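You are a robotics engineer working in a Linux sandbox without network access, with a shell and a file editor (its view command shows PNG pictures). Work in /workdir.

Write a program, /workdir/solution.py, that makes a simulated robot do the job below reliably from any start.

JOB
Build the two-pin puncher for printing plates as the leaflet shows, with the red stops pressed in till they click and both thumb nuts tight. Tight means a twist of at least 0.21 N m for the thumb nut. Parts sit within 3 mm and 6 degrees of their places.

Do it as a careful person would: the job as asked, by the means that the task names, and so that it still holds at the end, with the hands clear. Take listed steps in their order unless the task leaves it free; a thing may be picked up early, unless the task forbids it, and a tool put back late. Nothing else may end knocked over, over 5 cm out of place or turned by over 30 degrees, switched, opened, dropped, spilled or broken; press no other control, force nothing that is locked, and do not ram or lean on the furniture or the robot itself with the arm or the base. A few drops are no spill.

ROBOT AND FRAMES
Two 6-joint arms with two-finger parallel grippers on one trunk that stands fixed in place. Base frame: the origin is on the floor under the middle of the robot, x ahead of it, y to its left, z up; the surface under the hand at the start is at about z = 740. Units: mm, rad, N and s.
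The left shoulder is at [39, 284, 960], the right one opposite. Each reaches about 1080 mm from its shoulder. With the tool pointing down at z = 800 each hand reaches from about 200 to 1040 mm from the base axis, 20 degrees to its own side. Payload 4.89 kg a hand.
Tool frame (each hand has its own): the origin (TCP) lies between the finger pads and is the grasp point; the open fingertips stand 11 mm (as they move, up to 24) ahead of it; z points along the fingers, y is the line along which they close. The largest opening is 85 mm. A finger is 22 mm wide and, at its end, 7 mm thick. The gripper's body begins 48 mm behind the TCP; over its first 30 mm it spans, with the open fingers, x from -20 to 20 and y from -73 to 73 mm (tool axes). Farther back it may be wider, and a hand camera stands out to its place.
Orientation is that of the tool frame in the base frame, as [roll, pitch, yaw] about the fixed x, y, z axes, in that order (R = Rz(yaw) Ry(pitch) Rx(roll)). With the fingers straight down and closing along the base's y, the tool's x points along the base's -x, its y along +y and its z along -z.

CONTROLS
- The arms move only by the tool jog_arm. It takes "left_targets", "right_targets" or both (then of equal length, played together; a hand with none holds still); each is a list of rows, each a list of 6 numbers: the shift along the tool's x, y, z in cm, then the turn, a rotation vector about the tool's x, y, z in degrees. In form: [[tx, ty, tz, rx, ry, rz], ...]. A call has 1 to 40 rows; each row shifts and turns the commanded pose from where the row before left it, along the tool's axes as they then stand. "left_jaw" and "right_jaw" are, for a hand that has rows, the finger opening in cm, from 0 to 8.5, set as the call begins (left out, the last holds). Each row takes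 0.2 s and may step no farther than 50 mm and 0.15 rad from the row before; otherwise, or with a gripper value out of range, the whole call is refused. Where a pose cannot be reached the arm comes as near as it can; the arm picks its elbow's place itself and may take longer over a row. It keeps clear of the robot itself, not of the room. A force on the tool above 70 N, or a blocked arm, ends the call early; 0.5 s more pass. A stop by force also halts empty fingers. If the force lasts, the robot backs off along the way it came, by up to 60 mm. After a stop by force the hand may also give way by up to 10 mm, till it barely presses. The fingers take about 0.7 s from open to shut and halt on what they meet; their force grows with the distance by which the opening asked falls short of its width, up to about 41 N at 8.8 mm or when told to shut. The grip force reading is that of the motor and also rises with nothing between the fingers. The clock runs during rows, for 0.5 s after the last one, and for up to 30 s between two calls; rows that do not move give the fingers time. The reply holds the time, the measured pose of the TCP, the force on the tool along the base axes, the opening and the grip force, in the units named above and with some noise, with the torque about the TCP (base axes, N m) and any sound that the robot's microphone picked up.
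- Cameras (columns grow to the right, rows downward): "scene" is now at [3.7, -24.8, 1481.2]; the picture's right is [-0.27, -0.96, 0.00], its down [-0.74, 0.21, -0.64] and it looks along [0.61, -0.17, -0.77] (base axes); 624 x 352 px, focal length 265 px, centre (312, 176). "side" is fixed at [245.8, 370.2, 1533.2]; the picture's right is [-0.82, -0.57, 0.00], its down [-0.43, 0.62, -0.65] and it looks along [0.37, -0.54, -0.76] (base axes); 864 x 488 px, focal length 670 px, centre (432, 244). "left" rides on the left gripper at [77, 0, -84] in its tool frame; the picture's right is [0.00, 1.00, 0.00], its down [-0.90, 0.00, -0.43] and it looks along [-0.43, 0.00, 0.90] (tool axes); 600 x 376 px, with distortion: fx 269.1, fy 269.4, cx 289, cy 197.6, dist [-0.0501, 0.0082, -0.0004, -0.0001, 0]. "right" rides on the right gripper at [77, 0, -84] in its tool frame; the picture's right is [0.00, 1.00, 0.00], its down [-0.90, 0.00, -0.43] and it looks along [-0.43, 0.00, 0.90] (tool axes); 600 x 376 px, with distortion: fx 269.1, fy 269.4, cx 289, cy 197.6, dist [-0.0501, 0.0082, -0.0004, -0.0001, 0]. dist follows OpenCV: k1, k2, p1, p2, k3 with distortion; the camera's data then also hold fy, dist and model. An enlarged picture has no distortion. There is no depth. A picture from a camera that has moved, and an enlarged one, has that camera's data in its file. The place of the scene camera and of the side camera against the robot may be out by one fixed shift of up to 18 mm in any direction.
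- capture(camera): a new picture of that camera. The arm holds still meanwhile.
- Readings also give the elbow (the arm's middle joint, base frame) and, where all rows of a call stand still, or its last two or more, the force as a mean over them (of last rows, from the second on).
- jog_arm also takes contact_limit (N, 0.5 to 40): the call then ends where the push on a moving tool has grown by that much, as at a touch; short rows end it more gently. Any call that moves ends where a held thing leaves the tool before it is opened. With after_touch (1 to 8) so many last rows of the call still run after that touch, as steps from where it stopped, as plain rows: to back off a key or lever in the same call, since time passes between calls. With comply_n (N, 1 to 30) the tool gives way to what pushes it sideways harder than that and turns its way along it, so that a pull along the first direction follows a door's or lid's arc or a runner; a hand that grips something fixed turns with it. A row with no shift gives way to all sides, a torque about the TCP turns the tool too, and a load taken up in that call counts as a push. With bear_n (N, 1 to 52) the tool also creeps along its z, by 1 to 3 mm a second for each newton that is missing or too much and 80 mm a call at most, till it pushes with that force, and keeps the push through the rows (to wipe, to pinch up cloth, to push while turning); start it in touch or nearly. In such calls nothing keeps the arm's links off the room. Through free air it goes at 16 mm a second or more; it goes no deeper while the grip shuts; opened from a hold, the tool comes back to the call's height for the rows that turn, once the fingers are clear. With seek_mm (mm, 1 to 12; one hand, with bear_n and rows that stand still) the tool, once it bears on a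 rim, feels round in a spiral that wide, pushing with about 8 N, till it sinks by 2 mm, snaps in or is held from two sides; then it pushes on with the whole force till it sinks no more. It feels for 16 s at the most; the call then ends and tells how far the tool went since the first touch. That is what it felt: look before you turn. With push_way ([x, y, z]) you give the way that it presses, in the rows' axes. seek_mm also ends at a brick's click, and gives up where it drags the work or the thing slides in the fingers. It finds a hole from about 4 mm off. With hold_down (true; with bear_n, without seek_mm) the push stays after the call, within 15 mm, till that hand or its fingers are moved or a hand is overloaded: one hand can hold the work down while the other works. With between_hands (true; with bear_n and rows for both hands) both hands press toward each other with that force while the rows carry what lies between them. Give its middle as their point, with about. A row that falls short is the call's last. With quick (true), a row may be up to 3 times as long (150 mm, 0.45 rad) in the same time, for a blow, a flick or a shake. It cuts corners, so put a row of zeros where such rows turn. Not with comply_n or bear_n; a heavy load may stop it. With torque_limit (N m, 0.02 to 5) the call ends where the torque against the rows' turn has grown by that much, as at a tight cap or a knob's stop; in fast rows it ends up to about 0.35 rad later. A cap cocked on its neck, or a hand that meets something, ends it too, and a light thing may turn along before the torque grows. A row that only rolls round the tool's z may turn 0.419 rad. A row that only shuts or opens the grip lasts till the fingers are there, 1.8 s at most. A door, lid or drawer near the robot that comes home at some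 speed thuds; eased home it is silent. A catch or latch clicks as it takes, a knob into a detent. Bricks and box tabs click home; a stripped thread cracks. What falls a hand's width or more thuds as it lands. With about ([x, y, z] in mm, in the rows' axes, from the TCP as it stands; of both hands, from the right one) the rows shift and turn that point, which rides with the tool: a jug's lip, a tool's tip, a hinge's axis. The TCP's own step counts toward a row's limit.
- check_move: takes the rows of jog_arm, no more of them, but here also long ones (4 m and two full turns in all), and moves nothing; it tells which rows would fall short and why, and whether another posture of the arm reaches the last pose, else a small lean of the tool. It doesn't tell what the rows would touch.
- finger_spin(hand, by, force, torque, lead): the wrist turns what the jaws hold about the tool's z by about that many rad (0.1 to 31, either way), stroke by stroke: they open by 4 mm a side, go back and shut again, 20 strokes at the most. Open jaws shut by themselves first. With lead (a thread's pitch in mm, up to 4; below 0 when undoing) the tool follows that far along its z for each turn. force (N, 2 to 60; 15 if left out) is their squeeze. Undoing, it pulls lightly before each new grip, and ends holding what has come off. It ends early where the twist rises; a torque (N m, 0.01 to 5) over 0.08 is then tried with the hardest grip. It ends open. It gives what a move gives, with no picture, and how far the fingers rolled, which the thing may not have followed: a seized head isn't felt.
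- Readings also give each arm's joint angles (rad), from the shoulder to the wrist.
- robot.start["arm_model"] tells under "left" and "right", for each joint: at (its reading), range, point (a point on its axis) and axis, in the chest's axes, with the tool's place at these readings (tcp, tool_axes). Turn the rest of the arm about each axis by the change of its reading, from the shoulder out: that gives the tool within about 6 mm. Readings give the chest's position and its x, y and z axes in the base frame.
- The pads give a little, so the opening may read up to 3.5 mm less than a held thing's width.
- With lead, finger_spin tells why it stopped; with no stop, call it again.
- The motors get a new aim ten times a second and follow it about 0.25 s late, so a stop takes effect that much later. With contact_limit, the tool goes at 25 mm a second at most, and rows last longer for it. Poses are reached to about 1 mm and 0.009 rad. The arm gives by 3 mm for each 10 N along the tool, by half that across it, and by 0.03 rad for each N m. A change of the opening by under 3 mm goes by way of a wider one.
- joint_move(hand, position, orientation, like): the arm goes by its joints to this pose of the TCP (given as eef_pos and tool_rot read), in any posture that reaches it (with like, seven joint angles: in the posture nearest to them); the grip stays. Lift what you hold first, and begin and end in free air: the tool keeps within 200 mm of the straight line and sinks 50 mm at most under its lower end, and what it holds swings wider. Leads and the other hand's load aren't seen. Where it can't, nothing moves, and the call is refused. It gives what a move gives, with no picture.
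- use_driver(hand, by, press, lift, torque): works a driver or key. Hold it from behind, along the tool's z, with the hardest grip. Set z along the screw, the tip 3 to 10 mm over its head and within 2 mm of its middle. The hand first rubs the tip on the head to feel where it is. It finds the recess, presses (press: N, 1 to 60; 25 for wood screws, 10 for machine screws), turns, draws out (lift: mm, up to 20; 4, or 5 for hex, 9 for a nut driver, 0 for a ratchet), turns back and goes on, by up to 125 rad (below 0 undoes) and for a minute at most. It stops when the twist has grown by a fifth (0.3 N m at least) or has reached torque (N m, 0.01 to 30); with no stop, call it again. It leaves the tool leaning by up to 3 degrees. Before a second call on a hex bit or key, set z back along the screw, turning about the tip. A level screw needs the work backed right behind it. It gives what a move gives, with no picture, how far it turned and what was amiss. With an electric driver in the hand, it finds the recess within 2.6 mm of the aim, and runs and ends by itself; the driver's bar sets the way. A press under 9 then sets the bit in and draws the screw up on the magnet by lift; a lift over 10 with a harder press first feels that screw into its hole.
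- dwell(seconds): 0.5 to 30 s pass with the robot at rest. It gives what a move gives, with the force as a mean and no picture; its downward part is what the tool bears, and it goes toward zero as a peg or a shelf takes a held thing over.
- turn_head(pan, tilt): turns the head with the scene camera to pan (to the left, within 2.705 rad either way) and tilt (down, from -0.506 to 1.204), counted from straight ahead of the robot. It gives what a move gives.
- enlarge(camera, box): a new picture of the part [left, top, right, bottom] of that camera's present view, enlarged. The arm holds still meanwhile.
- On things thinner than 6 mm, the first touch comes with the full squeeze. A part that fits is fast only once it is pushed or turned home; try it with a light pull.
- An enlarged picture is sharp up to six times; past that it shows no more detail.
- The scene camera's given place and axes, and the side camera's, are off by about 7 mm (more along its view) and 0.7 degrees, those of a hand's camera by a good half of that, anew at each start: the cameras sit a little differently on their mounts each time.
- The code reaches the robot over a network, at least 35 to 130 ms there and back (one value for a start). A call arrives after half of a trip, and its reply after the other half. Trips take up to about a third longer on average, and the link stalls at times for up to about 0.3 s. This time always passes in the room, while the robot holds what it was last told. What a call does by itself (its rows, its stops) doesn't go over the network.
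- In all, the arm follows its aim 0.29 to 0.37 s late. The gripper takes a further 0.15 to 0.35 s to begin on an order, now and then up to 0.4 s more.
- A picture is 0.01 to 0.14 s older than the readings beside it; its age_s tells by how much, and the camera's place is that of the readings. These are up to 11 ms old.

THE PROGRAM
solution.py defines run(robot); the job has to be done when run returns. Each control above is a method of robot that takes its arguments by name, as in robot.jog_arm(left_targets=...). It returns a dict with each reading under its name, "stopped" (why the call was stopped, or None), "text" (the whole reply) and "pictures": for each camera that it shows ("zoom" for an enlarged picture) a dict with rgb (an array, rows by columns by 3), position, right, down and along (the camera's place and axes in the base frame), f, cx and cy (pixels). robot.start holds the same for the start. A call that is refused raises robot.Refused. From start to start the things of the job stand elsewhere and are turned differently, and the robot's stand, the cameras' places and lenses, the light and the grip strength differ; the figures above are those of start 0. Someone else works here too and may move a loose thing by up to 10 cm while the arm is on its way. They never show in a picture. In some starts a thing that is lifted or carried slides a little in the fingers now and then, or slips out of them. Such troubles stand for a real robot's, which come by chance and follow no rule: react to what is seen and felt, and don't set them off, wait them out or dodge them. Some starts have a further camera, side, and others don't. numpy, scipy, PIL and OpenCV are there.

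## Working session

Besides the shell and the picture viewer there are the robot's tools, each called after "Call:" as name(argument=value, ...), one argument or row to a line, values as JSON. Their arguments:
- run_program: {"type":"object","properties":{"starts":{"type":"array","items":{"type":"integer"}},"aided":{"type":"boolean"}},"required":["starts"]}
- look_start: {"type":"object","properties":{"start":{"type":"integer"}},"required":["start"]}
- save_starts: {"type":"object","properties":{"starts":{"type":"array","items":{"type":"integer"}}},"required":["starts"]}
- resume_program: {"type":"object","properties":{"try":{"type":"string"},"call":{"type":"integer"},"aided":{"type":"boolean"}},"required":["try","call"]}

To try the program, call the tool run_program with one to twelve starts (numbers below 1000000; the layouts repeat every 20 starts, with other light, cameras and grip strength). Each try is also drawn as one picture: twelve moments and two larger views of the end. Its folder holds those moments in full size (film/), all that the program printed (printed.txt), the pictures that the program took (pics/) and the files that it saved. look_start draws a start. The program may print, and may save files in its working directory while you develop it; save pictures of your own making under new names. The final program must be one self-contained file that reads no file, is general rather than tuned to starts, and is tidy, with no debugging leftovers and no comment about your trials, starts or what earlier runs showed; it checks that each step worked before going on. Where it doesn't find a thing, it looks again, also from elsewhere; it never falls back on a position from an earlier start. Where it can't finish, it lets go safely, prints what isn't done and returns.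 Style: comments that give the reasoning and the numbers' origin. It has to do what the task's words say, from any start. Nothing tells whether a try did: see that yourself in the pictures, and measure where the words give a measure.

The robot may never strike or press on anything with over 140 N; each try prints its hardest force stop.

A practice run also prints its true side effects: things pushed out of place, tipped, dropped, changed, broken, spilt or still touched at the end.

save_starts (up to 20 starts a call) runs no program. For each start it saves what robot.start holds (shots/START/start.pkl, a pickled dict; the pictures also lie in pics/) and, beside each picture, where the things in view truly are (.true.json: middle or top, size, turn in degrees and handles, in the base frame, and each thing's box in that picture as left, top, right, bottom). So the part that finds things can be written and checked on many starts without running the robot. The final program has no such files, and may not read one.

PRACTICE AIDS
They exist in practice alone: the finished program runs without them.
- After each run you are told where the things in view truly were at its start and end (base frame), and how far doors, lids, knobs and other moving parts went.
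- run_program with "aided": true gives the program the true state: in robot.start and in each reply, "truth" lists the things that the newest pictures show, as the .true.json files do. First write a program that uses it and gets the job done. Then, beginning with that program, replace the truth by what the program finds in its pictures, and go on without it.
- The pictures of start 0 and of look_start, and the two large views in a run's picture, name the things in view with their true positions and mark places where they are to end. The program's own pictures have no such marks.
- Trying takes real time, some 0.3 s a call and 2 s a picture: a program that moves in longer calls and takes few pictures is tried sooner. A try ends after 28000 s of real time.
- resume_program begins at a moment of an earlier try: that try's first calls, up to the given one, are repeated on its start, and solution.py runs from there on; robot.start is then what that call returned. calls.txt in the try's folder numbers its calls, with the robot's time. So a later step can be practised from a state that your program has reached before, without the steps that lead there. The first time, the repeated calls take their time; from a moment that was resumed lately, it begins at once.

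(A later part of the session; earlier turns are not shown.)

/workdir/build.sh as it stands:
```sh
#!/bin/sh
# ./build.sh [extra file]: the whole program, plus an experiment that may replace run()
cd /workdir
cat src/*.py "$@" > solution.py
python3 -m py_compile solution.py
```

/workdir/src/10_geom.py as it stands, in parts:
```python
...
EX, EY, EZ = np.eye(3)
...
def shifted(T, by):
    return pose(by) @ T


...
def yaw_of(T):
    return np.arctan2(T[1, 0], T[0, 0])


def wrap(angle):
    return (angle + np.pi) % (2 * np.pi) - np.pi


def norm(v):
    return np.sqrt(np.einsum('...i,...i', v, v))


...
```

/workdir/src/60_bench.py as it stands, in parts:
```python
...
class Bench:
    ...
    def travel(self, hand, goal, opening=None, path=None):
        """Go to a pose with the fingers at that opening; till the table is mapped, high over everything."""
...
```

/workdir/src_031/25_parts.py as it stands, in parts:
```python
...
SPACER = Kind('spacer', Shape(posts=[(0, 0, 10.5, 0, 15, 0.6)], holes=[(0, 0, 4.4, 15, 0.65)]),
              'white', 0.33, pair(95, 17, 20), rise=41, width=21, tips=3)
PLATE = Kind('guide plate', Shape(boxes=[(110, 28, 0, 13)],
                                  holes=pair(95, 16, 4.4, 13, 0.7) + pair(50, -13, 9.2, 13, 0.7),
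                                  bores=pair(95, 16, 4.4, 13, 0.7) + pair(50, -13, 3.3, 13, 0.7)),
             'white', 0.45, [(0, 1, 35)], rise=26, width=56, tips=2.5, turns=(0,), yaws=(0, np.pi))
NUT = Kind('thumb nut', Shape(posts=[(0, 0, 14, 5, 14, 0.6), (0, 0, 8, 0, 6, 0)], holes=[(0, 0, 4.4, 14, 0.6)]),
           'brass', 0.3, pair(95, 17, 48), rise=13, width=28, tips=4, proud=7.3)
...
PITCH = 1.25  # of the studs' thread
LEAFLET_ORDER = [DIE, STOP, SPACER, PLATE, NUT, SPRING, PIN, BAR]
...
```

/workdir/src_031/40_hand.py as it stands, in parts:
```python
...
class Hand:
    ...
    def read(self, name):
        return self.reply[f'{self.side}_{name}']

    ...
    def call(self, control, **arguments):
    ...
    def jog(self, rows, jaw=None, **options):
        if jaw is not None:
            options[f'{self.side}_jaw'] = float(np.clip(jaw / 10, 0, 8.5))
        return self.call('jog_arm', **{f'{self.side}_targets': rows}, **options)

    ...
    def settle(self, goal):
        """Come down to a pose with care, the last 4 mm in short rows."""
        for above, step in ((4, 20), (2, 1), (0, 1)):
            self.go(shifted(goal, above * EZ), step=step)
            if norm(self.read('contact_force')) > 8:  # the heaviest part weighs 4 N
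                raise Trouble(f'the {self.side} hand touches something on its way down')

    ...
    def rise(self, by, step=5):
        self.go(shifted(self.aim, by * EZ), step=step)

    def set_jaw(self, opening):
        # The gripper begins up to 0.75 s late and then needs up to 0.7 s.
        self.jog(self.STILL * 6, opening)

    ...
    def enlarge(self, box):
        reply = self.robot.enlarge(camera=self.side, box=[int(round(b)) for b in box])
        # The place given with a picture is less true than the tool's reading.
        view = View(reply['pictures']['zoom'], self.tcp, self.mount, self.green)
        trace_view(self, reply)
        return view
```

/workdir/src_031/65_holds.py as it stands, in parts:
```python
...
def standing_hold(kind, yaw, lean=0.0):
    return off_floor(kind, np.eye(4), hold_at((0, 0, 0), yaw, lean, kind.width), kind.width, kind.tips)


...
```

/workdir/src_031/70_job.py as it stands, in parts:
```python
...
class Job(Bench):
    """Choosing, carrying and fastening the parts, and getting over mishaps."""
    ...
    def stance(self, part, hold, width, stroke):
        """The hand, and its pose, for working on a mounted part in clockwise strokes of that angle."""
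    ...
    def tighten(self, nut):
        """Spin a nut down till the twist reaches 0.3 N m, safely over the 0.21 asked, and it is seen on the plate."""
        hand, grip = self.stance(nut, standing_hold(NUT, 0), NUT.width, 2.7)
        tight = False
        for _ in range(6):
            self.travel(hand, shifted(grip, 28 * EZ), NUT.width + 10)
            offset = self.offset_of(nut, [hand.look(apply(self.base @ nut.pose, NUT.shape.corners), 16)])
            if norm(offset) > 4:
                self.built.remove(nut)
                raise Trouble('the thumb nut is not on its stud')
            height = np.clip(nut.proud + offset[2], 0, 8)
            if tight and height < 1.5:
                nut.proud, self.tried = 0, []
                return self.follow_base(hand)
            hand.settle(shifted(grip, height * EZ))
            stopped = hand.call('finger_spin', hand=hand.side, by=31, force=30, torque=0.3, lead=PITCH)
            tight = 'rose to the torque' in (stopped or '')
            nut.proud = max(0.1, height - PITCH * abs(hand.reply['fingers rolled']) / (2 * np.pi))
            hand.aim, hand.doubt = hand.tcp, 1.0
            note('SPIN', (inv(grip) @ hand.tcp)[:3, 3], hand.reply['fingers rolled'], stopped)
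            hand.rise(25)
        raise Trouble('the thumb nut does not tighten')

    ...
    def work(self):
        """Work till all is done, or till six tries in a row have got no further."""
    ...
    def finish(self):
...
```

Call:
run_program(
  starts=[1002,1006,1011,1015,1016,1019],
)

```text
start 1002: the program ran to its end; ended at 1207 s after 559 calls; force stops 0; side effects: none; picture: runs/031_start1002/film.png
truly, at the start (base frame, mm): punch base middle [496.0, -40.0, 770.0], turned -137.0 degrees; guide plate middle [670.0, -130.0, 746.0], turned -88.0 degrees; punch die middle [646.0, 224.0, 750.0], turned 121.0 degrees; spacer middle [405.0, 118.0, 747.0], turned 106.0 degrees; die spring middle [541.0, -358.0, 752.0], turned -129.0 degrees; punch pin middle [784.0, 135.0, 766.0], turned -149.0 degrees; punch die middle [645.0, 141.0, 750.0], turned 128.0 degrees; spacer middle [735.0, 4.0, 747.0], turned -126.0 degrees; die spring middle [748.0, -106.0, 752.0], turned 145.0 degrees; punch pin middle [604.0, 143.0, 766.0], turned 39.0 degrees; press bar middle [440.0, -360.0, 760.0], turned 108.0 degrees; back stop middle [712.0, 176.0, 780.0], turned 85.0 degrees; thumb nut middle [585.0, -201.0, 747.0], turned 118.0 degrees; back stop middle [709.0, 136.0, 780.0], turned 85.0 degrees; thumb nut middle [527.0, -196.0, 747.0], turned 31.0 degrees; red roller middle [630.0, 310.0, 767.0], turned 0.0 degrees
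truly, at the end (base frame, mm): punch base middle [496.0, -40.0, 770.0], turned -137.0 degrees; guide plate middle [497.0, -41.0, 781.0], turned -137.0 degrees; punch die middle [451.0, -65.0, 760.0], turned 44.0 degrees; spacer middle [576.0, 13.0, 767.0], turned 90.0 degrees; die spring middle [524.0, 3.0, 796.0], turned -85.0 degrees; punch pin middle [524.0, 3.0, 803.0], turned -166.0 degrees; punch die middle [524.0, 3.0, 760.0], turned 112.0 degrees; spacer middle [438.0, -117.0, 767.0], turned -82.0 degrees; die spring middle [451.0, -66.0, 796.0], turned 159.0 degrees; punch pin middle [451.0, -65.0, 803.0], turned 37.0 degrees; press bar middle [488.0, -31.0, 840.0], turned 43.0 degrees; back stop middle [521.0, -35.0, 763.0], turned 38.0 degrees; thumb nut middle [438.0, -117.0, 795.0], turned 108.0 degrees; back stop middle [489.0, -65.0, 763.0], turned 68.0 degrees; thumb nut middle [577.0, 13.0, 795.0], turned 18.0 degrees; knurled knob middle [553.0, 505.0, 849.0], turned -90.0 degrees
truly, parts that move: brown box left lid wing turns from 90 (shut) to 0 (open) degrees: 0 at the start, 0 to 0 on the way, 0 at the end; brown box lid flap turns from 90 (shut) to 0 (open) degrees: 0 at the start, 0 to 0 on the way, 0 at the end
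Looking again: the spacer is not where it was seen
The puncher is built.

start 1006: the program ran to its end; ended at 1368 s after 591 calls; force stops 0; side effects: none; picture: runs/031_start1006/film.png
truly, at the start (base frame, mm): punch base middle [670.0, 10.0, 770.0], turned -90.0 degrees; guide plate middle [818.0, 28.0, 746.0], turned 68.0 degrees; punch die middle [697.0, 318.0, 750.0], turned -56.0 degrees; spacer middle [946.0, 335.0, 747.0], turned -149.0 degrees; die spring middle [802.0, -179.0, 752.0], turned 120.0 degrees; punch pin middle [764.0, 250.0, 766.0], turned 109.0 degrees; punch die middle [651.0, 232.0, 750.0], turned 23.0 degrees; spacer middle [465.0, 233.0, 747.0], turned 149.0 degrees; die spring middle [745.0, -158.0, 752.0], turned -159.0 degrees; punch pin middle [709.0, 206.0, 766.0], turned 164.0 degrees; press bar middle [531.0, -314.0, 760.0], turned -171.0 degrees; back stop middle [829.0, 313.0, 780.0], turned 103.0 degrees; thumb nut middle [582.0, -59.0, 747.0], turned -159.0 degrees; back stop middle [838.0, 274.0, 780.0], turned 103.0 degrees; thumb nut middle [682.0, -171.0, 747.0], turned 16.0 degrees; knurled knob middle [653.0, 605.0, 849.0], turned -90.0 degrees
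truly, at the end (base frame, mm): punch base middle [670.0, 10.0, 770.0], turned -90.0 degrees; guide plate middle [671.0, 10.0, 781.0], turned -90.0 degrees; punch die middle [657.0, -40.0, 760.0], turned -86.0 degrees; spacer middle [687.0, -85.0, 767.0], turned -176.0 degrees; die spring middle [658.0, -39.0, 796.0], turned 132.0 degrees; punch pin middle [659.0, -40.0, 803.0], turned 91.0 degrees; punch die middle [658.0, 60.0, 760.0], turned 23.0 degrees; spacer middle [687.0, 104.0, 767.0], turned 136.0 degrees; die spring middle [659.0, 60.0, 796.0], turned -146.0 degrees; punch pin middle [659.0, 60.0, 803.0], turned 149.0 degrees; press bar middle [659.0, 10.0, 840.0], turned -90.0 degrees; back stop middle [684.0, -12.0, 763.0], turned 58.0 degrees; thumb nut middle [687.0, -85.0, 795.0], turned 177.0 degrees; back stop middle [684.0, 32.0, 763.0], turned 88.0 degrees; thumb nut middle [687.0, 105.0, 795.0], turned 5.0 degrees; brown box left lid wing middle [412.0, -595.0, 741.0], turned to 0.0 degrees (shut 90.0, open 0.0)
truly, parts that move: brown box left lid wing turns from 90 (shut) to 0 (open) degrees: 0 at the start, 0 to 0 on the way, 0 at the end; brown box lid flap turns from 90 (shut) to 0 (open) degrees: 0 at the start, 0 to 0 on the way, 0 at the end; brown box right lid wing turns from 90 (shut) to 0 (open) degrees: 0 at the start, 0 to 0 on the way, 0 at the end
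Looking again: the guide plate is not where it was seen
The puncher is built.

start 1011: the program ran to its end; ended at 1233 s after 553 calls; force stops 0; side effects: none; picture: runs/031_start1011/film.png
truly, at the start (base frame, mm): punch base middle [620.0, -90.0, 770.0], turned -90.0 degrees; guide plate middle [769.0, -100.0, 746.0], turned 83.0 degrees; punch die middle [605.0, 159.0, 750.0], turned 84.0 degrees; spacer middle [521.0, 35.0, 747.0], turned -171.0 degrees; die spring middle [543.0, -288.0, 752.0], turned 60.0 degrees; punch pin middle [514.0, 75.0, 766.0], turned -4.0 degrees; punch die middle [696.0, -179.0, 750.0], turned -23.0 degrees; spacer middle [872.0, 224.0, 747.0], turned -63.0 degrees; die spring middle [528.0, -165.0, 752.0], turned 176.0 degrees; punch pin middle [704.0, 121.0, 766.0], turned 130.0 degrees; press bar middle [793.0, -358.0, 760.0], turned 7.0 degrees; back stop middle [762.0, 169.0, 780.0], turned 88.0 degrees; thumb nut middle [463.0, -117.0, 747.0], turned 171.0 degrees; back stop middle [760.0, 129.0, 780.0], turned 88.0 degrees; thumb nut middle [648.0, -374.0, 747.0], turned 115.0 degrees; red roller middle [680.0, 310.0, 767.0], turned 0.0 degrees
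truly, at the end (base frame, mm): punch base middle [620.0, -90.0, 770.0], turned -90.0 degrees; guide plate middle [621.0, -90.0, 781.0], turned -90.0 degrees; punch die middle [608.0, -140.0, 760.0], turned 40.0 degrees; spacer middle [637.0, -185.0, 767.0], turned -157.0 degrees; die spring middle [608.0, -139.0, 796.0], turned 76.0 degrees; punch pin middle [608.0, -140.0, 803.0], turned -18.0 degrees; punch die middle [608.0, -40.0, 760.0], turned 7.0 degrees; spacer middle [637.0, 5.0, 767.0], turned -77.0 degrees; die spring middle [609.0, -40.0, 796.0], turned -169.0 degrees; punch pin middle [608.0, -40.0, 803.0], turned 130.0 degrees; press bar middle [608.0, -91.0, 840.0], turned 90.0 degrees; back stop middle [634.0, -112.0, 763.0], turned 58.0 degrees; thumb nut middle [637.0, -185.0, 795.0], turned 129.0 degrees; back stop middle [634.0, -68.0, 763.0], turned 73.0 degrees; thumb nut middle [637.0, 5.0, 795.0], turned 129.0 degrees; brown box left lid wing middle [362.0, -695.0, 741.0], turned to 0.0 degrees (shut 90.0, open 0.0)
truly, parts that move: brown box left lid wing turns from 90 (shut) to 0 (open) degrees: 0 at the start, 0 to 0 on the way, 0 at the end; brown box lid flap turns from 90 (shut) to 0 (open) degrees: 0 at the start, 0 to 0 on the way, 0 at the end
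Looking again: the die is not where it was seen
The puncher is built.

start 1015: the program ran to its end; ended at 1304 s after 560 calls; force stops 0; side effects: none; picture: runs/031_start1015/film.png
truly, at the start (base frame, mm): punch base middle [591.0, -11.0, 770.0], turned 104.0 degrees; guide plate middle [741.0, -119.0, 746.0], turned -92.0 degrees; punch die middle [374.0, 227.0, 750.0], turned -125.0 degrees; spacer middle [450.0, -78.0, 747.0], turned 123.0 degrees; die spring middle [412.0, -157.0, 752.0], turned 4.0 degrees; punch pin middle [448.0, 140.0, 766.0], turned 146.0 degrees; punch die middle [702.0, 265.0, 750.0], turned -33.0 degrees; spacer middle [582.0, 303.0, 747.0], turned 50.0 degrees; die spring middle [756.0, -324.0, 752.0], turned -143.0 degrees; punch pin middle [550.0, 204.0, 766.0], turned -86.0 degrees; press bar middle [391.0, -384.0, 760.0], turned 150.0 degrees; back stop middle [714.0, 189.0, 780.0], turned 89.0 degrees; thumb nut middle [566.0, -260.0, 747.0], turned -35.0 degrees; back stop middle [713.0, 149.0, 780.0], turned 89.0 degrees; thumb nut middle [562.0, -185.0, 747.0], turned -38.0 degrees; red roller middle [630.0, 360.0, 767.0], turned 0.0 degrees
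truly, at the end (base frame, mm): punch base middle [591.0, -11.0, 770.0], turned 104.0 degrees; guide plate middle [589.0, -11.0, 781.0], turned 104.0 degrees; punch die middle [591.0, 40.0, 760.0], turned -141.0 degrees; spacer middle [598.0, -107.0, 767.0], turned 138.0 degrees; die spring middle [614.0, -56.0, 796.0], turned 13.0 degrees; punch pin middle [590.0, 41.0, 803.0], turned 129.0 degrees; punch die middle [615.0, -57.0, 760.0], turned -63.0 degrees; spacer middle [552.0, 77.0, 767.0], turned -56.0 degrees; die spring middle [591.0, 40.0, 796.0], turned -114.0 degrees; punch pin middle [614.0, -56.0, 803.0], turned -115.0 degrees; press bar middle [603.0, -7.0, 840.0], turned 104.0 degrees; back stop middle [572.0, 7.0, 763.0], turned 72.0 degrees; thumb nut middle [598.0, -107.0, 795.0], turned -49.0 degrees; back stop middle [583.0, -36.0, 763.0], turned 72.0 degrees; thumb nut middle [551.0, 77.0, 795.0], turned -12.0 degrees; knurled knob middle [553.0, 555.0, 849.0], turned -90.0 degrees
truly, parts that move: brown box left lid wing turns from 90 (shut) to 0 (open) degrees: 0 at the start, 0 to 0 on the way, 0 at the end; brown box lid flap turns from 90 (shut) to 0 (open) degrees: 0 at the start, 0 to 0 on the way, 0 at the end
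Looking again: the thumb nut slipped out of the right hand
The puncher is built.

start 1016: the program ran to its end; ended at 1166 s after 499 calls; force stops 0; side effects: none; picture: runs/031_start1016/film.png
truly, at the start (base frame, mm): punch base middle [434.0, -172.0, 770.0], turned 25.0 degrees; guide plate middle [679.0, -108.0, 746.0], turned -87.0 degrees; punch die middle [707.0, 61.0, 750.0], turned -68.0 degrees; spacer middle [394.0, 131.0, 747.0], turned 29.0 degrees; die spring middle [569.0, -373.0, 752.0], turned -57.0 degrees; punch pin middle [650.0, 234.0, 766.0], turned 171.0 degrees; punch die middle [616.0, -98.0, 750.0], turned -103.0 degrees; spacer middle [482.0, 189.0, 747.0], turned -10.0 degrees; die spring middle [619.0, -423.0, 752.0], turned -177.0 degrees; punch pin middle [708.0, 119.0, 766.0], turned 83.0 degrees; press bar middle [507.0, -373.0, 760.0], turned -89.0 degrees; back stop middle [779.0, 221.0, 780.0], turned 107.0 degrees; thumb nut middle [510.0, 59.0, 747.0], turned 81.0 degrees; back stop middle [791.0, 183.0, 780.0], turned 107.0 degrees; thumb nut middle [705.0, -293.0, 747.0], turned 78.0 degrees; red roller middle [630.0, 310.0, 767.0], turned 0.0 degrees
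truly, at the end (base frame, mm): punch base middle [434.0, -172.0, 770.0], turned 25.0 degrees; guide plate middle [434.0, -171.0, 781.0], turned 25.0 degrees; punch die middle [484.0, -162.0, 760.0], turned -100.0 degrees; spacer middle [341.0, -198.0, 767.0], turned 9.0 degrees; die spring middle [484.0, -161.0, 796.0], turned -31.0 degrees; punch pin middle [484.0, -161.0, 803.0], turned 121.0 degrees; punch die middle [394.0, -205.0, 760.0], turned -122.0 degrees; spacer middle [512.0, -116.0, 767.0], turned -31.0 degrees; die spring middle [394.0, -204.0, 796.0], turned -152.0 degrees; punch pin middle [394.0, -204.0, 803.0], turned 63.0 degrees; press bar middle [439.0, -182.0, 840.0], turned -154.0 degrees; back stop middle [448.0, -150.0, 763.0], turned 57.0 degrees; thumb nut middle [512.0, -116.0, 795.0], turned 51.0 degrees; back stop middle [408.0, -169.0, 763.0], turned 42.0 degrees; thumb nut middle [341.0, -198.0, 795.0], turned 64.0 degrees; knurled knob middle [553.0, 505.0, 849.0], turned -90.0 degrees
truly, parts that move: brown box left lid wing turns from 90 (shut) to 0 (open) degrees: 0 at the start, 0 to 0 on the way, 0 at the end; brown box lid flap turns from 90 (shut) to 0 (open) degrees: 0 at the start, 0 to 0 on the way, 0 at the end
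The puncher is built.

start 1019: the program ran to its end; ended at 1169 s after 495 calls; force stops 0; side effects: none; picture: runs/031_start1019/film.png
truly, at the start (base frame, mm): punch base middle [456.0, -31.0, 770.0], turned -29.0 degrees; guide plate middle [709.0, -158.0, 746.0], turned -90.0 degrees; punch die middle [815.0, 203.0, 750.0], turned 107.0 degrees; spacer middle [534.0, 106.0, 747.0], turned 100.0 degrees; die spring middle [582.0, -223.0, 752.0], turned 105.0 degrees; punch pin middle [598.0, 134.0, 766.0], turned 64.0 degrees; punch die middle [698.0, -3.0, 750.0], turned 75.0 degrees; spacer middle [599.0, 246.0, 747.0], turned -120.0 degrees; die spring middle [502.0, -289.0, 752.0], turned -164.0 degrees; punch pin middle [629.0, -75.0, 766.0], turned -173.0 degrees; press bar middle [788.0, -447.0, 760.0], turned 144.0 degrees; back stop middle [711.0, 222.0, 780.0], turned 89.0 degrees; thumb nut middle [662.0, -338.0, 747.0], turned -61.0 degrees; back stop middle [710.0, 182.0, 780.0], turned 89.0 degrees; thumb nut middle [514.0, -404.0, 747.0], turned 34.0 degrees; pin block middle [709.0, 162.0, 759.0], turned -91.0 degrees
truly, at the end (base frame, mm): punch base middle [456.0, -31.0, 770.0], turned -29.0 degrees; guide plate middle [457.0, -30.0, 781.0], turned -30.0 degrees; punch die middle [493.0, -66.0, 760.0], turned 92.0 degrees; spacer middle [547.0, -63.0, 767.0], turned 85.0 degrees; die spring middle [494.0, -65.0, 796.0], turned 144.0 degrees; punch pin middle [494.0, -65.0, 803.0], turned 74.0 degrees; punch die middle [406.0, -16.0, 760.0], turned 63.0 degrees; spacer middle [381.0, 30.0, 767.0], turned -74.0 degrees; die spring middle [407.0, -18.0, 796.0], turned -135.0 degrees; punch pin middle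 [407.0, -17.0, 803.0], turned -157.0 degrees; press bar middle [451.0, -41.0, 840.0], turned 151.0 degrees; back stop middle [444.0, -8.0, 763.0], turned 119.0 degrees; thumb nut middle [547.0, -63.0, 795.0], turned -57.0 degrees; back stop middle [482.0, -30.0, 763.0], turned 73.0 degrees; thumb nut middle [382.0, 30.0, 795.0], turned 69.0 degrees; brown box left lid wing middle [312.0, -695.0, 741.0], turned to 0.0 degrees (shut 90.0, open 0.0)
truly, parts that move: brown box lid flap turns from 90 (shut) to 0 (open) degrees: 0 at the start, 0 to 0 on the way, 0 at the end; brown box left lid wing turns from 90 (shut) to 0 (open) degrees: 0 at the start, 0 to 0 on the way, 0 at the end
The puncher is built.
```

```bash
cd /workdir; cp -r src src_031; for d in runs/031_*; do echo "== $d"; grep -c 'snap' $d/trace.txt; grep '^SPIN' $d/trace.txt | cut -c1-150 | tail -2; grep '^CAL' $d/trace.txt | cut -c1-140; for k in LOOK GRIP INHAND BASE PLACED; do echo -n "$k min: "; grep "^$k" $d/trace.txt | awk '{print $NF}' | sort -n | head -3 | tr '\n' ' '; done; echo; grep -c 'mm=' $d/trace.txt; grep '^=====' $d/trace.txt | awk '{for(i=1;i<=NF;i++) if($i=="cost" && $(i+1)>100) print}' | cut -c1-100; done
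```

```text
== runs/031_start1002
2
SPIN [-0.55  0.1  -4.43] 19.722 None
SPIN [-0.37  0.66 -0.53] 18.78 the twist at the wrist rose to the torque asked for
CAL right 5 [495.94 -40.09 740.  ] -136.8025248509056 0.26577488502347113 [ 0.93  0.85 -0.52]
CAL left 5 [495.94 -40.09 740.  ] -136.8025248509056 0.25474455894923537 [ 0.62 -3.46  1.59]
LOOK min: 0.0 0.79 0.8 GRIP min: 0.71 0.73 0.75 INHAND min: 0.74 0.82 0.87 BASE min: 0.87 0.88 0.9 PLACED min: 0.72 0.79 0.82 
0
== runs/031_start1006
2
SPIN [ 0.12  0.02 -4.43] 19.548 None
SPIN [-0.28 -0.07 -1.83] 18.518 the twist at the wrist rose to the torque asked for
CAL left 5 [669.92   9.84 740.  ] -90.0548297340876 0.24233190288644357 [2.79 0.11 2.26]
CAL right 5 [669.92   9.84 740.  ] -90.0548297340876 0.2630229259789003 [ 3.11 -1.96 -7.52]
LOOK min: 0.09 0.77 0.82 GRIP min: 0.69 0.74 0.77 INHAND min: 0.8 0.81 0.9 BASE min: 0.83 0.84 0.91 PLACED min: 0.66 0.74 0.76 
4
== runs/031_start1011
2
SPIN [ 0.09  0.63 -3.93] 19.722 None
SPIN [ 0.59  0.14 -0.93] 18.71 the twist at the wrist rose to the torque asked for
CAL right 5 [620.08 -89.72 740.  ] -89.96427150868726 0.27452384100589394 [3.37 0.38 1.87]
CAL left 5 [620.08 -89.72 740.  ] -89.96427150868726 0.24475058246023534 [1.57 2.92 7.  ]
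LOOK min: 0.0 0.83 0.83 GRIP min: 0.64 0.7 0.78 INHAND min: 0.83 0.85 0.89 BASE min: 0.81 0.88 0.9 PLACED min: 0.77 0.8 0.82 
2
== runs/031_start1015
2
SPIN [-0.28 -0.32 -5.83] 19.897 None
SPIN [0.06 0.1  1.87] 18.466 the twist at the wrist rose to the torque asked for
CAL right 5 [590.95 -11.02 740.  ] 104.07390838641938 0.2725635780152444 [1.53 0.88 7.87]
CAL left 5 [590.95 -11.02 740.  ] 104.07390838641938 0.29654934983384873 [ 0.63  2.37 -0.53]
LOOK min: 0.76 0.77 0.8 GRIP min: 0.62 0.62 0.63 INHAND min: 0.79 0.8 0.84 BASE min: 0.76 0.82 0.89 PLACED min: 0.67 0.7 0.77 
3
== runs/031_start1016
2
SPIN [ 0.6   0.02 -1.23] 18.815 None
SPIN [ 0.18  0.04 -0.13] 0.0 the twist at the wrist rose to the torque asked for
CAL right 5 [ 434.04 -171.89  740.  ] 25.359093485485655 0.20339771671813087 [ 2.1  -0.63 -6.66]
CAL left 5 [ 434.04 -171.89  740.  ] 25.359093485485655 0.25768330430738395 [-5.75  0.29 -3.76]
LOOK min: 0.76 0.8 0.83 GRIP min: 0.61 0.64 0.65 INHAND min: 0.79 0.83 0.84 BASE min: 0.8 0.85 0.85 PLACED min: 0.72 0.75 0.75 
3
== runs/031_start1019
2
SPIN [ 0.47  0.57 -2.83] 19.722 None
SPIN [-0.32  1.18 -0.93] 18.745 the twist at the wrist rose to the torque asked for
CAL right 5 [456.01 -31.18 740.  ] -29.392082106461807 0.24839559016635737 [ 2.41 -1.31 -7.77]
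CAL left 5 [456.01 -31.18 740.  ] -29.392082106461807 0.24368068197165058 [-4.14 -0.27  4.39]
LOOK min: 0.68 0.73 0.8 GRIP min: 0.59 0.7 0.71 INHAND min: 0.82 0.86 0.88 BASE min: 0.76 0.8 0.81 PLACED min: 0.67 0.71 0.78 
5
```

View /workdir/runs/031_start1015/film.png

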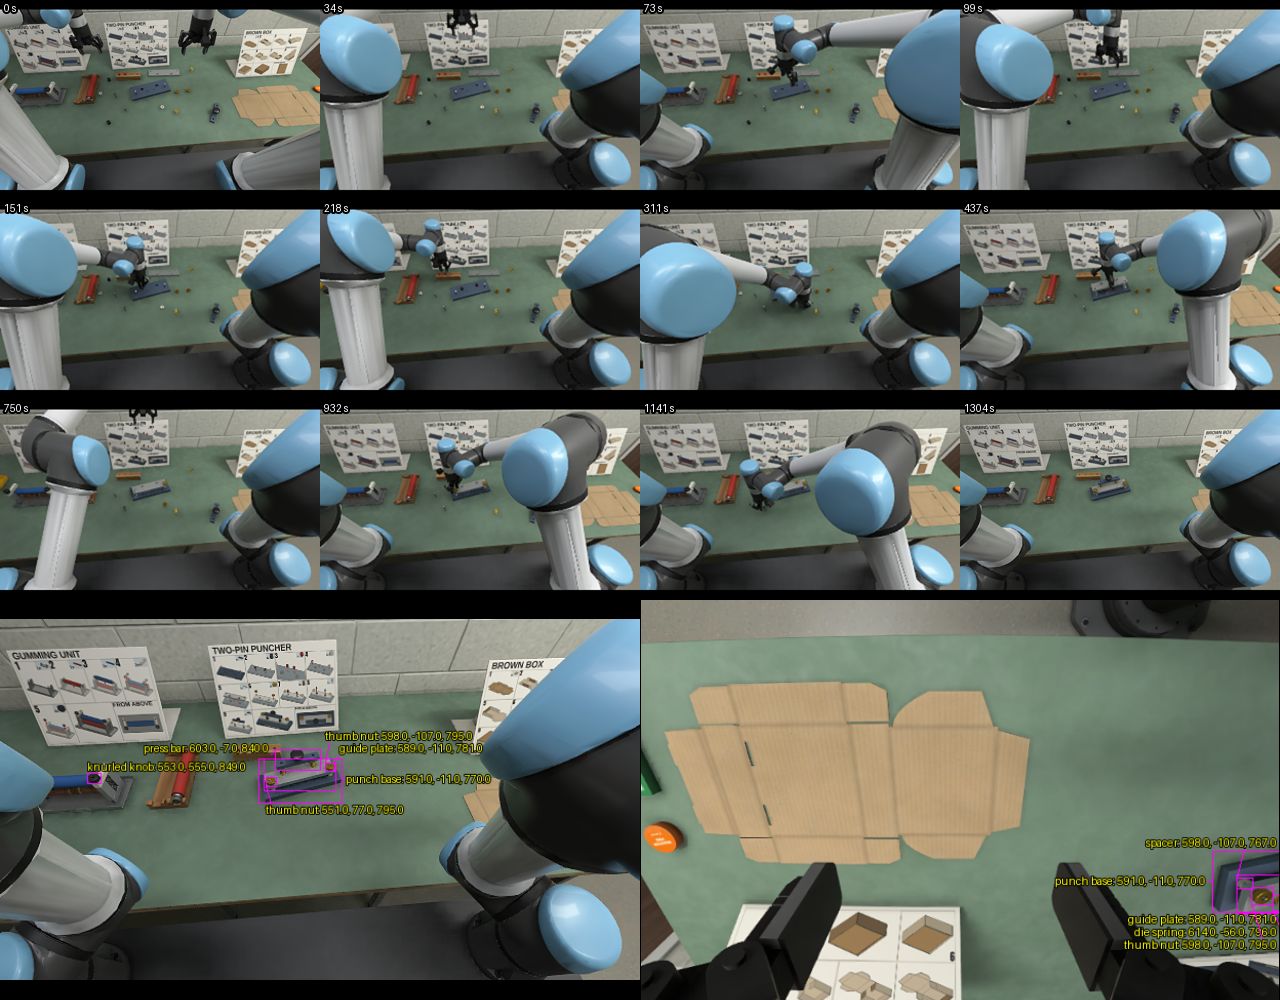

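```bash
cd /workdir; cat > dev/m13.py <<'E'


# ---- independent check of the nuts' twist (dev only)
def run(robot):
    del LEAFLET_ORDER[5:]
    job = Job(robot)
    job.work()
    for nut in [p for p in job.built if p.kind is NUT]:
        hand, grip = job.stance(nut, standing_hold(NUT, 0), NUT.width, 1.0)
        job.travel(hand, shifted(grip, 28 * EZ), NUT.width + 10)
        hand.settle(grip)
        hand.set_jaw(0); hand.jog(hand.STILL * 4)
        at = (job.base @ nut.pose)[:2, 3]
        def state():
            r = robot.enlarge(camera=hand.side, box=[0, 0, 600, 376]); CALLS[0] += 1
            n = min((t for t in r['truth'] if t['name'] == 'thumb nut'), key=lambda t: norm(np.array(t['centre'][:2]) - at))
            b = [t['yaw'] for t in r['truth'] if t['name'] == 'punch base']
            return n['yaw'], b
        m0 = hand.read('moment')[2]; y0 = yaw_of(hand.tcp)
        out = [(0, 0, *state())]
        for i in range(9):
            hand.jog([[0, 0, 0, 0, 0, 0.3 if i < 4 else 1.5]] + hand.STILL * 6)
            out.append((round(float(np.degrees(wrap(yaw_of(hand.tcp) - y0))), 1), round(hand.read('moment')[2] - m0, 2), *state()))
            if abs(out[-1][1]) > 0.45: break
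        print('grip', hand.read('finger_force'), 'hand turn, torque, nut yaw, base yaw:', out, hand.heard)
        hand.aim = hand.tcp; hand.set_jaw(40); hand.rise(30)
    job.finish()
E
./build.sh dev/m13.py
```

```text
(no output)
```

Call:
run_program(
  starts=[8,19],
  aided=true,
)

```text
start 8: the program ran to its end; ended at 1157 s after 515 calls; force stops 0; side effects: none; picture: runs/032_start8/film.png
truly, at the start (base frame, mm): punch base middle [720.0, 60.0, 770.0], turned -90.0 degrees; guide plate middle [869.0, 9.0, 746.0], turned -89.0 degrees; punch die middle [628.0, 27.0, 750.0], turned 117.0 degrees; spacer middle [695.0, 256.0, 747.0], turned -157.0 degrees; die spring middle [806.0, 5.0, 752.0], turned -161.0 degrees; punch pin middle [809.0, 71.0, 766.0], turned 97.0 degrees; punch die middle [612.0, 70.0, 750.0], turned -143.0 degrees; spacer middle [847.0, 194.0, 747.0], turned -15.0 degrees; die spring middle [512.0, -36.0, 752.0], turned -20.0 degrees; punch pin middle [801.0, 166.0, 766.0], turned 139.0 degrees; press bar middle [841.0, -222.0, 760.0], turned 120.0 degrees; back stop middle [831.0, 367.0, 780.0], turned 118.0 degrees; thumb nut middle [757.0, -179.0, 747.0], turned 172.0 degrees; back stop middle [849.0, 332.0, 780.0], turned 118.0 degrees; thumb nut middle [590.0, -21.0, 747.0], turned 55.0 degrees; brown box lid flap middle [570.0, -449.0, 741.0], turned to 0.0 degrees (shut 90.0, open 0.0)
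truly, at the end (base frame, mm): punch base middle [720.0, 60.0, 770.0], turned -90.0 degrees; guide plate middle [721.0, 60.0, 781.0], turned -90.0 degrees; punch die middle [708.0, 10.0, 760.0], turned 87.0 degrees; spacer middle [737.0, 155.0, 767.0], turned -171.0 degrees; die spring middle [806.0, 5.0, 752.0], turned -161.0 degrees; punch pin middle [809.0, 71.0, 766.0], turned 97.0 degrees; punch die middle [708.0, 109.0, 760.0], turned -144.0 degrees; spacer middle [737.0, -35.0, 767.0], turned -44.0 degrees; die spring middle [512.0, -36.0, 752.0], turned -20.0 degrees; punch pin middle [801.0, 166.0, 766.0], turned 139.0 degrees; press bar middle [841.0, -222.0, 760.0], turned 120.0 degrees; back stop middle [734.0, 38.0, 763.0], turned 133.0 degrees; thumb nut middle [737.0, 155.0, 795.0], turned 158.0 degrees; back stop middle [734.0, 82.0, 763.0], turned 103.0 degrees; thumb nut middle [737.0, -35.0, 795.0], turned 16.0 degrees; brown box left back ear middle [451.0, -654.0, 741.0], turned to 0.0 degrees (shut 90.0, open 0.0)
truly, parts that move: brown box lid flap turns from 90 (shut) to 0 (open) degrees: 0 at the start, 0 to 0 on the way, 0 at the end; brown box left back ear turns from 90 (shut) to 0 (open) degrees: 0 at the start, 0 to 0 on the way, 0 at the end; brown box left lid wing turns from 90 (shut) to 0 (open) degrees: 0 at the start, 0 to 0 on the way, 0 at the end; brown box lid turns from 90 (shut) to 0 (open) degrees: 0 at the start, 0 to 0 on the way, 0 at the end; brown box right lid wing turns from 90 (shut) to 0 (open) degrees: 0 at the start, 0 to 0 on the way, 0 at the end
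Looking again: the guide plate slipped out of the left hand
grip 25.0 hand turn, torque, nut yaw, base yaw: [(0, 0, 16.0, [-90.0]), (-0.3, 0.0, 16.0, [-90.0]), (-0.7, 0.04, 16.0, [-90.0]), (-0.8, -0.06, 16.0, [-90.0]), (-1.1, 0.05, 16.0, [-90.0]), (-2.4, 0.0, 16.0, [-90.0]), (-4.1, 0.04, 16.0, [-90.0]), (-5.6, -0.03, 16.0, [-90.0]), (-7.2, -0.09, 16.0, [-90.0]), (-8.7, -0.05, 16.0, [-90.0])] 
grip 24.5 hand turn, torque, nut yaw, base yaw: [(0, 0, 161.0, [-90.0]), (0.1, -0.03, 161.0, [-90.0]), (-0.2, 0.05, 160.0, [-90.0]), (-0.5, -0.01, 160.0, [-90.0]), (-0.8, 0.06, 160.0, [-90.0]), (-2.3, 0.14, 159.0, [-90.0]), (-3.8, 0.08, 159.0, [-90.0]), (-5.4, 0.1, 159.0, [-90.0]), (-6.6, 0.04, 158.0, [-90.0]), (-8.5, 0.0, 158.0, [-90.0])] 
The puncher is built.

start 19: the program ran to its end; ended at 972 s after 418 calls; force stops 0; side effects: none; picture: runs/032_start19/film.png
truly, at the start (base frame, mm): punch base middle [456.0, -31.0, 770.0], turned -29.0 degrees; guide plate middle [709.0, -158.0, 746.0], turned -90.0 degrees; punch die middle [815.0, 203.0, 750.0], turned 107.0 degrees; spacer middle [534.0, 106.0, 747.0], turned 100.0 degrees; die spring middle [582.0, -223.0, 752.0], turned 105.0 degrees; punch pin middle [598.0, 134.0, 766.0], turned 64.0 degrees; punch die middle [698.0, -3.0, 750.0], turned 75.0 degrees; spacer middle [599.0, 246.0, 747.0], turned -120.0 degrees; die spring middle [502.0, -289.0, 752.0], turned -164.0 degrees; punch pin middle [629.0, -75.0, 766.0], turned -173.0 degrees; press bar middle [788.0, -447.0, 760.0], turned 144.0 degrees; back stop middle [711.0, 222.0, 780.0], turned 89.0 degrees; thumb nut middle [662.0, -338.0, 747.0], turned -61.0 degrees; back stop middle [710.0, 182.0, 780.0], turned 89.0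 degrees; thumb nut middle [514.0, -404.0, 747.0], turned 34.0 degrees; red roller middle [630.0, 310.0, 767.0], turned 0.0 degrees
truly, at the end (base frame, mm): punch base middle [456.0, -31.0, 770.0], turned -29.0 degrees; guide plate middle [457.0, -30.0, 781.0], turned -29.0 degrees; punch die middle [493.0, -66.0, 760.0], turned 92.0 degrees; spacer middle [381.0, 31.0, 767.0], turned 116.0 degrees; die spring middle [582.0, -223.0, 752.0], turned 105.0 degrees; punch pin middle [598.0, 134.0, 766.0], turned 64.0 degrees; punch die middle [407.0, -17.0, 760.0], turned 62.0 degrees; spacer middle [547.0, -63.0, 767.0], turned -164.0 degrees; die spring middle [502.0, -289.0, 752.0], turned -164.0 degrees; punch pin middle [629.0, -75.0, 766.0], turned -173.0 degrees; press bar middle [788.0, -447.0, 760.0], turned 144.0 degrees; back stop middle [444.0, -8.0, 763.0], turned 74.0 degrees; thumb nut middle [547.0, -63.0, 795.0], turned -53.0 degrees; back stop middle [482.0, -30.0, 763.0], turned 74.0 degrees; thumb nut middle [382.0, 30.0, 795.0], turned 70.0 degrees; knurled knob middle [553.0, 505.0, 849.0], turned -90.0 degrees
truly, parts that move: brown box left lid wing turns from 90 (shut) to 0 (open) degrees: 0 at the start, 0 to 0 on the way, 0 at the end; brown box lid flap turns from 90 (shut) to 0 (open) degrees: 0 at the start, 0 to 0 on the way, 0 at the end
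grip 24.5 hand turn, torque, nut yaw, base yaw: [(0, 0, 71.0, [-29.0]), (-0.6, -0.02, 71.0, [-29.0]), (-0.6, -0.01, 71.0, [-29.0]), (-1.1, -0.03, 71.0, [-29.0]), (-1.1, -0.02, 71.0, [-29.0]), (-2.8, 0.04, 71.0, [-29.0]), (-4.2, 0.21, 71.0, [-29.0]), (-5.5, 0.11, 71.0, [-29.0]), (-7.0, 0.3, 71.0, [-29.0]), (-8.4, 0.31, 70.0, [-29.0])] 
grip 24.5 hand turn, torque, nut yaw, base yaw: [(0, 0, -52.0, [-29.0]), (-0.2, 0.05, -53.0, [-29.0]), (-0.5, 0.11, -53.0, [-29.0]), (-0.8, 0.01, -53.0, [-29.0]), (-1.1, 0.04, -53.0, [-29.0]), (-2.6, 0.02, -53.0, [-29.0]), (-4.0, 0.0, -53.0, [-29.0]), (-5.6, -0.03, -53.0, [-29.0]), (-7.3, 0.06, -53.0, [-29.0]), (-8.7, 0.01, -53.0, [-29.0])] 
The puncher is built.
```

```bash
cd /workdir; cat > dev/m13.py <<'E'


# ---- the nuts' twist against their angle (dev only)
def run(robot):
    LEAFLET_ORDER[:] = [SPACER, PLATE, NUT]
    job = Job(robot)
    job.work()
    for n, nut in enumerate([p for p in job.built if p.kind is NUT]):
        hand, grip = job.stance(nut, standing_hold(NUT, 0), NUT.width, 2.7)
        job.travel(hand, shifted(grip, 28 * EZ), NUT.width + 10)
        at = (job.base @ nut.pose)[:2, 3]
        def state():
            r = robot.enlarge(camera=hand.side, box=[0, 0, 600, 376]); CALLS[0] += 1
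            t = min((t for t in r['truth'] if t['name'] == 'thumb nut'), key=lambda t: norm(np.array(t['centre'][:2]) - at))
            return t['yaw'], [t['yaw'] for t in r['truth'] if t['name'] == 'punch base'][0]
        out = [state()]
        def spin(by, torque):
            hand.settle(grip); hand.heard = ''
            s = hand.call('finger_spin', hand=hand.side, by=by, force=30, torque=torque, lead=PITCH * np.sign(by))
            rolled = hand.reply['fingers rolled']; m = hand.read('moment')[2]
            hand.aim, hand.doubt = hand.tcp, 1.0
            hand.rise(25); job.travel(hand, shifted(grip, 28 * EZ), NUT.width + 10)
            out.append((torque, round(rolled, 2), 'T' if 'rose to the torque' in (s or '') else (s or '')[:60], *state(), hand.heard))
        if n == 0:
            for q in (0.15, 0.21, 0.26, 0.3, 0.36, 0.42, 0.5, 0.6, 0.8, 1.1): spin(3, q)
        else:
            hand.settle(grip); hand.set_jaw(0)
            hand.jog([[0, 0, 0, 0, 0, -8]] * 10 + hand.STILL * 2); hand.set_jaw(38); hand.rise(25)
            job.travel(hand, shifted(grip, 28 * EZ), NUT.width + 10); out.append(('undone', *state()))
            for q in (0.05, 0.1, 0.15, 0.21, 0.26, 0.3, 0.36, 0.42, 0.5): spin(3, q)
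        print('asked, rolled, stop, nut yaw, base yaw:', out)
    job.finish()
E
./build.sh dev/m13.py
```

```text
(no output)
```

Call:
run_program(
  starts=[19,3],
  aided=true,
)

```text
start 19: the program ran to its end; ended at 1211 s after 420 calls; force stops 0; side effects: none; picture: runs/033_start19/film.png
truly, at the start (base frame, mm): punch base middle [456.0, -31.0, 770.0], turned -29.0 degrees; guide plate middle [709.0, -158.0, 746.0], turned -90.0 degrees; punch die middle [815.0, 203.0, 750.0], turned 107.0 degrees; spacer middle [534.0, 106.0, 747.0], turned 100.0 degrees; die spring middle [582.0, -223.0, 752.0], turned 105.0 degrees; punch pin middle [598.0, 134.0, 766.0], turned 64.0 degrees; punch die middle [698.0, -3.0, 750.0], turned 75.0 degrees; spacer middle [599.0, 246.0, 747.0], turned -120.0 degrees; die spring middle [502.0, -289.0, 752.0], turned -164.0 degrees; punch pin middle [629.0, -75.0, 766.0], turned -173.0 degrees; press bar middle [788.0, -447.0, 760.0], turned 144.0 degrees; back stop middle [711.0, 222.0, 780.0], turned 89.0 degrees; thumb nut middle [662.0, -338.0, 747.0], turned -61.0 degrees; back stop middle [710.0, 182.0, 780.0], turned 89.0 degrees; thumb nut middle [514.0, -404.0, 747.0], turned 34.0 degrees; red roller middle [630.0, 310.0, 767.0], turned 0.0 degrees
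truly, at the end (base frame, mm): punch base middle [456.0, -31.0, 770.0], turned -29.0 degrees; guide plate middle [456.0, -30.0, 781.0], turned -29.0 degrees; punch die middle [815.0, 203.0, 750.0], turned 107.0 degrees; spacer middle [547.0, -63.0, 767.0], turned 86.0 degrees; die spring middle [582.0, -223.0, 752.0], turned 105.0 degrees; punch pin middle [598.0, 134.0, 766.0], turned 64.0 degrees; punch die middle [698.0, -3.0, 750.0], turned 75.0 degrees; spacer middle [381.0, 29.0, 767.0], turned -74.0 degrees; die spring middle [502.0, -289.0, 752.0], turned -164.0 degrees; punch pin middle [629.0, -75.0, 766.0], turned -173.0 degrees; press bar middle [788.0, -447.0, 760.0], turned 144.0 degrees; back stop middle [711.0, 222.0, 780.0], turned 89.0 degrees; thumb nut middle [547.0, -63.0, 795.0], turned -56.0 degrees; back stop middle [710.0, 182.0, 780.0], turned 89.0 degrees; thumb nut middle [381.0, 30.0, 795.0], turned 68.0 degrees; knurled knob middle [553.0, 505.0, 849.0], turned -90.0 degrees
truly, parts that move: brown box left lid wing turns from 90 (shut) to 0 (open) degrees: 0 at the start, 0 to 0 on the way, 0 at the end; brown box lid flap turns from 90 (shut) to 0 (open) degrees: 0 at the start, 0 to 0 on the way, 0 at the end
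asked, rolled, stop, nut yaw, base yaw: [(72.0, -29.0), (0.15, 0.0, 'T', 72.0, -29.0, ''), (0.21, 0.14, 'T', 72.0, -29.0, ''), (0.26, 0.14, 'T', 72.0, -29.0, ''), (0.3, 0.14, 'T', 72.0, -29.0, ''), (0.36, 3.0, '', 71.0, -29.0, ''), (0.42, 3.0, '', 70.0, -29.0, ''), (0.5, 3.0, '', 70.0, -29.0, ''), (0.6, 3.0, '', 69.0, -29.0, ''), (0.8, 3.0, '', 69.0, -29.0, ''), (1.1, 3.0, '', 68.0, -29.0, '')]
asked, rolled, stop, nut yaw, base yaw: [(-53.0, -29.0), ('undone', 5.0, -29.0), (0.05, 0.49, 'T', -41.0, -29.0, ''), (0.1, 0.0, 'T', -40.0, -29.0, ''), (0.15, 0.0, 'T', -42.0, -29.0, ''), (0.21, 0.0, 'T', -47.0, -29.0, ''), (0.26, 0.14, 'T', -53.0, -29.0, ''), (0.3, 3.0, '', -54.0, -29.0, ''), (0.36, 3.0, '', -54.0, -29.0, ''), (0.42, 3.0, '', -55.0, -29.0, ''), (0.5, 3.0, '', -56.0, -29.0, '')]
The puncher is built.

start 3: the program ran to its end; ended at 1262 s after 483 calls; force stops 0; side effects: none; picture: runs/033_start3/film.png
truly, at the start (base frame, mm): punch base middle [620.0, -40.0, 770.0], turned -90.0 degrees; guide plate middle [789.0, -10.0, 746.0], turned 92.0 degrees; punch die middle [669.0, 226.0, 750.0], turned 173.0 degrees; spacer middle [600.0, 203.0, 747.0], turned 41.0 degrees; die spring middle [506.0, -56.0, 752.0], turned 179.0 degrees; punch pin middle [415.0, 177.0, 766.0], turned 162.0 degrees; punch die middle [645.0, 121.0, 750.0], turned -12.0 degrees; spacer middle [682.0, 267.0, 747.0], turned 151.0 degrees; die spring middle [532.0, -182.0, 752.0], turned 96.0 degrees; punch pin middle [701.0, 6.0, 766.0], turned 136.0 degrees; press bar middle [806.0, -315.0, 760.0], turned 81.0 degrees; back stop middle [770.0, 259.0, 780.0], turned 96.0 degrees; thumb nut middle [724.0, -249.0, 747.0], turned -157.0 degrees; back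 stop middle [774.0, 219.0, 780.0], turned 96.0 degrees; thumb nut middle [608.0, -224.0, 747.0], turned 144.0 degrees; red roller middle [680.0, 360.0, 767.0], turned 0.0 degrees
truly, at the end (base frame, mm): punch base middle [619.0, -40.0, 770.0], turned -90.0 degrees; guide plate middle [621.0, -40.0, 781.0], turned -90.0 degrees; punch die middle [669.0, 226.0, 750.0], turned 173.0 degrees; spacer middle [636.0, 55.0, 767.0], turned -3.0 degrees; die spring middle [506.0, -56.0, 752.0], turned 179.0 degrees; punch pin middle [415.0, 177.0, 766.0], turned 162.0 degrees; punch die middle [645.0, 121.0, 750.0], turned -12.0 degrees; spacer middle [636.0, -135.0, 767.0], turned 90.0 degrees; die spring middle [532.0, -182.0, 752.0], turned 96.0 degrees; punch pin middle [701.0, 6.0, 766.0], turned 136.0 degrees; press bar middle [806.0, -315.0, 760.0], turned 81.0 degrees; back stop middle [770.0, 259.0, 780.0], turned 96.0 degrees; thumb nut middle [637.0, 55.0, 795.0], turned -162.0 degrees; back stop middle [774.0, 219.0, 780.0], turned 96.0 degrees; thumb nut middle [636.0, -135.0, 795.0], turned 121.0 degrees; brown box left lid wing middle [362.0, -645.0, 741.0], turned to 0.0 degrees (shut 90.0, open 0.0)
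truly, parts that move: brown box left lid wing turns from 90 (shut) to 0 (open) degrees: 0 at the start, 0 to 0 on the way, 0 at the end; brown box lid flap turns from 90 (shut) to 0 (open) degrees: 0 at the start, 0 to 0 on the way, 0 at the end
Looking again: the spacer is not where it was seen
asked, rolled, stop, nut yaw, base yaw: [(130.0, -90.0), (0.15, 0.0, 'T', 126.0, -90.0, ''), (0.21, 0.0, 'T', 124.0, -90.0, ''), (0.26, 0.02, 'T', 124.0, -90.0, ''), (0.3, 0.02, 'T', 123.0, -90.0, ''), (0.36, 0.02, 'T', 123.0, -90.0, ''), (0.42, 0.0, 'T', 123.0, -90.0, ''), (0.5, 0.0, 'T', 123.0, -90.0, ''), (0.6, 0.02, 'T', 122.0, -90.0, ''), (0.8, 3.0, '', 121.0, -90.0, ''), (1.1, 3.0, '', 120.0, -90.0, '')]
asked, rolled, stop, nut yaw, base yaw: [(-156.0, -90.0), ('undone', -76.0, -90.0), (0.05, 0.7, 'T', -125.0, -90.0, ''), (0.1, 0.02, 'T', -133.0, -90.0, ''), (0.15, 0.02, 'T', -138.0, -90.0, ''), (0.21, 0.02, 'T', -150.0, -90.0, ''), (0.26, 0.02, 'T', -150.0, -90.0, ''), (0.3, 0.02, 'T', -150.0, -90.0, ''), (0.36, 0.02, 'T', -153.0, -90.0, ''), (0.42, 0.02, 'T', -157.0, -90.0, ''), (0.5, 0.16, 'T', -162.0, -90.0, '')]
The puncher is built.
```

```bash
cd /workdir; python3 - <<'E'
def sub(p,a,b):
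    s=open(p).read(); assert s.count(a)==1,(p,a,s.count(a)); open(p,'w').write(s.replace(a,b))
p='src/70_job.py'
sub(p,'''        """Spin a nut down till the twist reaches 0.3 N m, safely over the 0.21 asked, and it is seen on the plate."""
''','''        """Spin a nut down till the twist is safely over the 0.21 N m asked, and it is seen on the plate.

        Its 37 rad of thread take two or three calls. The pads of a weak grip slip
        just short of 0.3 N m, so the calls after those settle for a little less.
        """
''')
sub(p,"        for _ in range(6):\n            self.travel(hand, shifted(grip, 28","        for torque in (0.3, 0.3, 0.3, 0.27, 0.25, 0.23, 0.23, 0.23):\n            self.travel(hand, shifted(grip, 28")
sub(p,"torque=0.3, lead","torque=torque, lead")
E
for d in runs/02[0-6]* runs/03[12]*; do [ -f $d/trace.txt ] || continue; echo "$d g$(grep -m3 -o 'jaw=0 .* g[0-9]*' $d/trace.txt | tail -1 | sed 's/.* g//') $(grep '^SPIN' $d/trace.txt | sed -E 's/.*\] ([-0-9]+)\.[0-9]* (N|t).*/\1\2/' | tr '\n' ' ')"; done; ./build.sh
```

```text
runs/020_start1 g45 19N 18t 19N 18t 
runs/020_start13 g31 19N 18t 19N 18t 
runs/020_start17 g40 19N 18t 19N 18t 
runs/020_start5 g35 19N 18t 19N 18t 
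runs/021_start0 g41 19N 18t 19N 18t 
runs/021_start14 g42 
runs/021_start3 g44 19N 18t 19N 18t 
runs/021_start8 g25 
runs/022_start3 g 
runs/024_start14 g42 19N 18t 19N 18t 
runs/024_start17 g40 19N 18t 19N 18t 
runs/024_start2 g30 20N 17t 19N 18t 
runs/024_start8 g25 
runs/025_start24 g43 
runs/025_start27 g27 19N 18t 19N 18t 
runs/025_start33 g31 
runs/025_start8 g25 19N 18t 19N 18t 
runs/026_start24 g43 19N 18t 19N 18t 
runs/026_start33 g31 
runs/026_start36 g43 19N 18t 19N 18t 
runs/026_start8 g24 19N 18t 19N 18t 
runs/031_start1002 g30 19N 18t 19N 18t 
runs/031_start1006 g27 19N 18t 19N 18t 
runs/031_start1011 g39 19N 18t 19N 18t 
runs/031_start1015 g26 19N 18t 19N 18t 
runs/031_start1016 g22 19N 18t 19N 18N 0t 
runs/031_start1019 g29 19N 18t 19N 18t 
runs/032_start19 g25 19N 18t 19N 18t 
runs/032_start8 g25 19N 18t 19N 18t 
```

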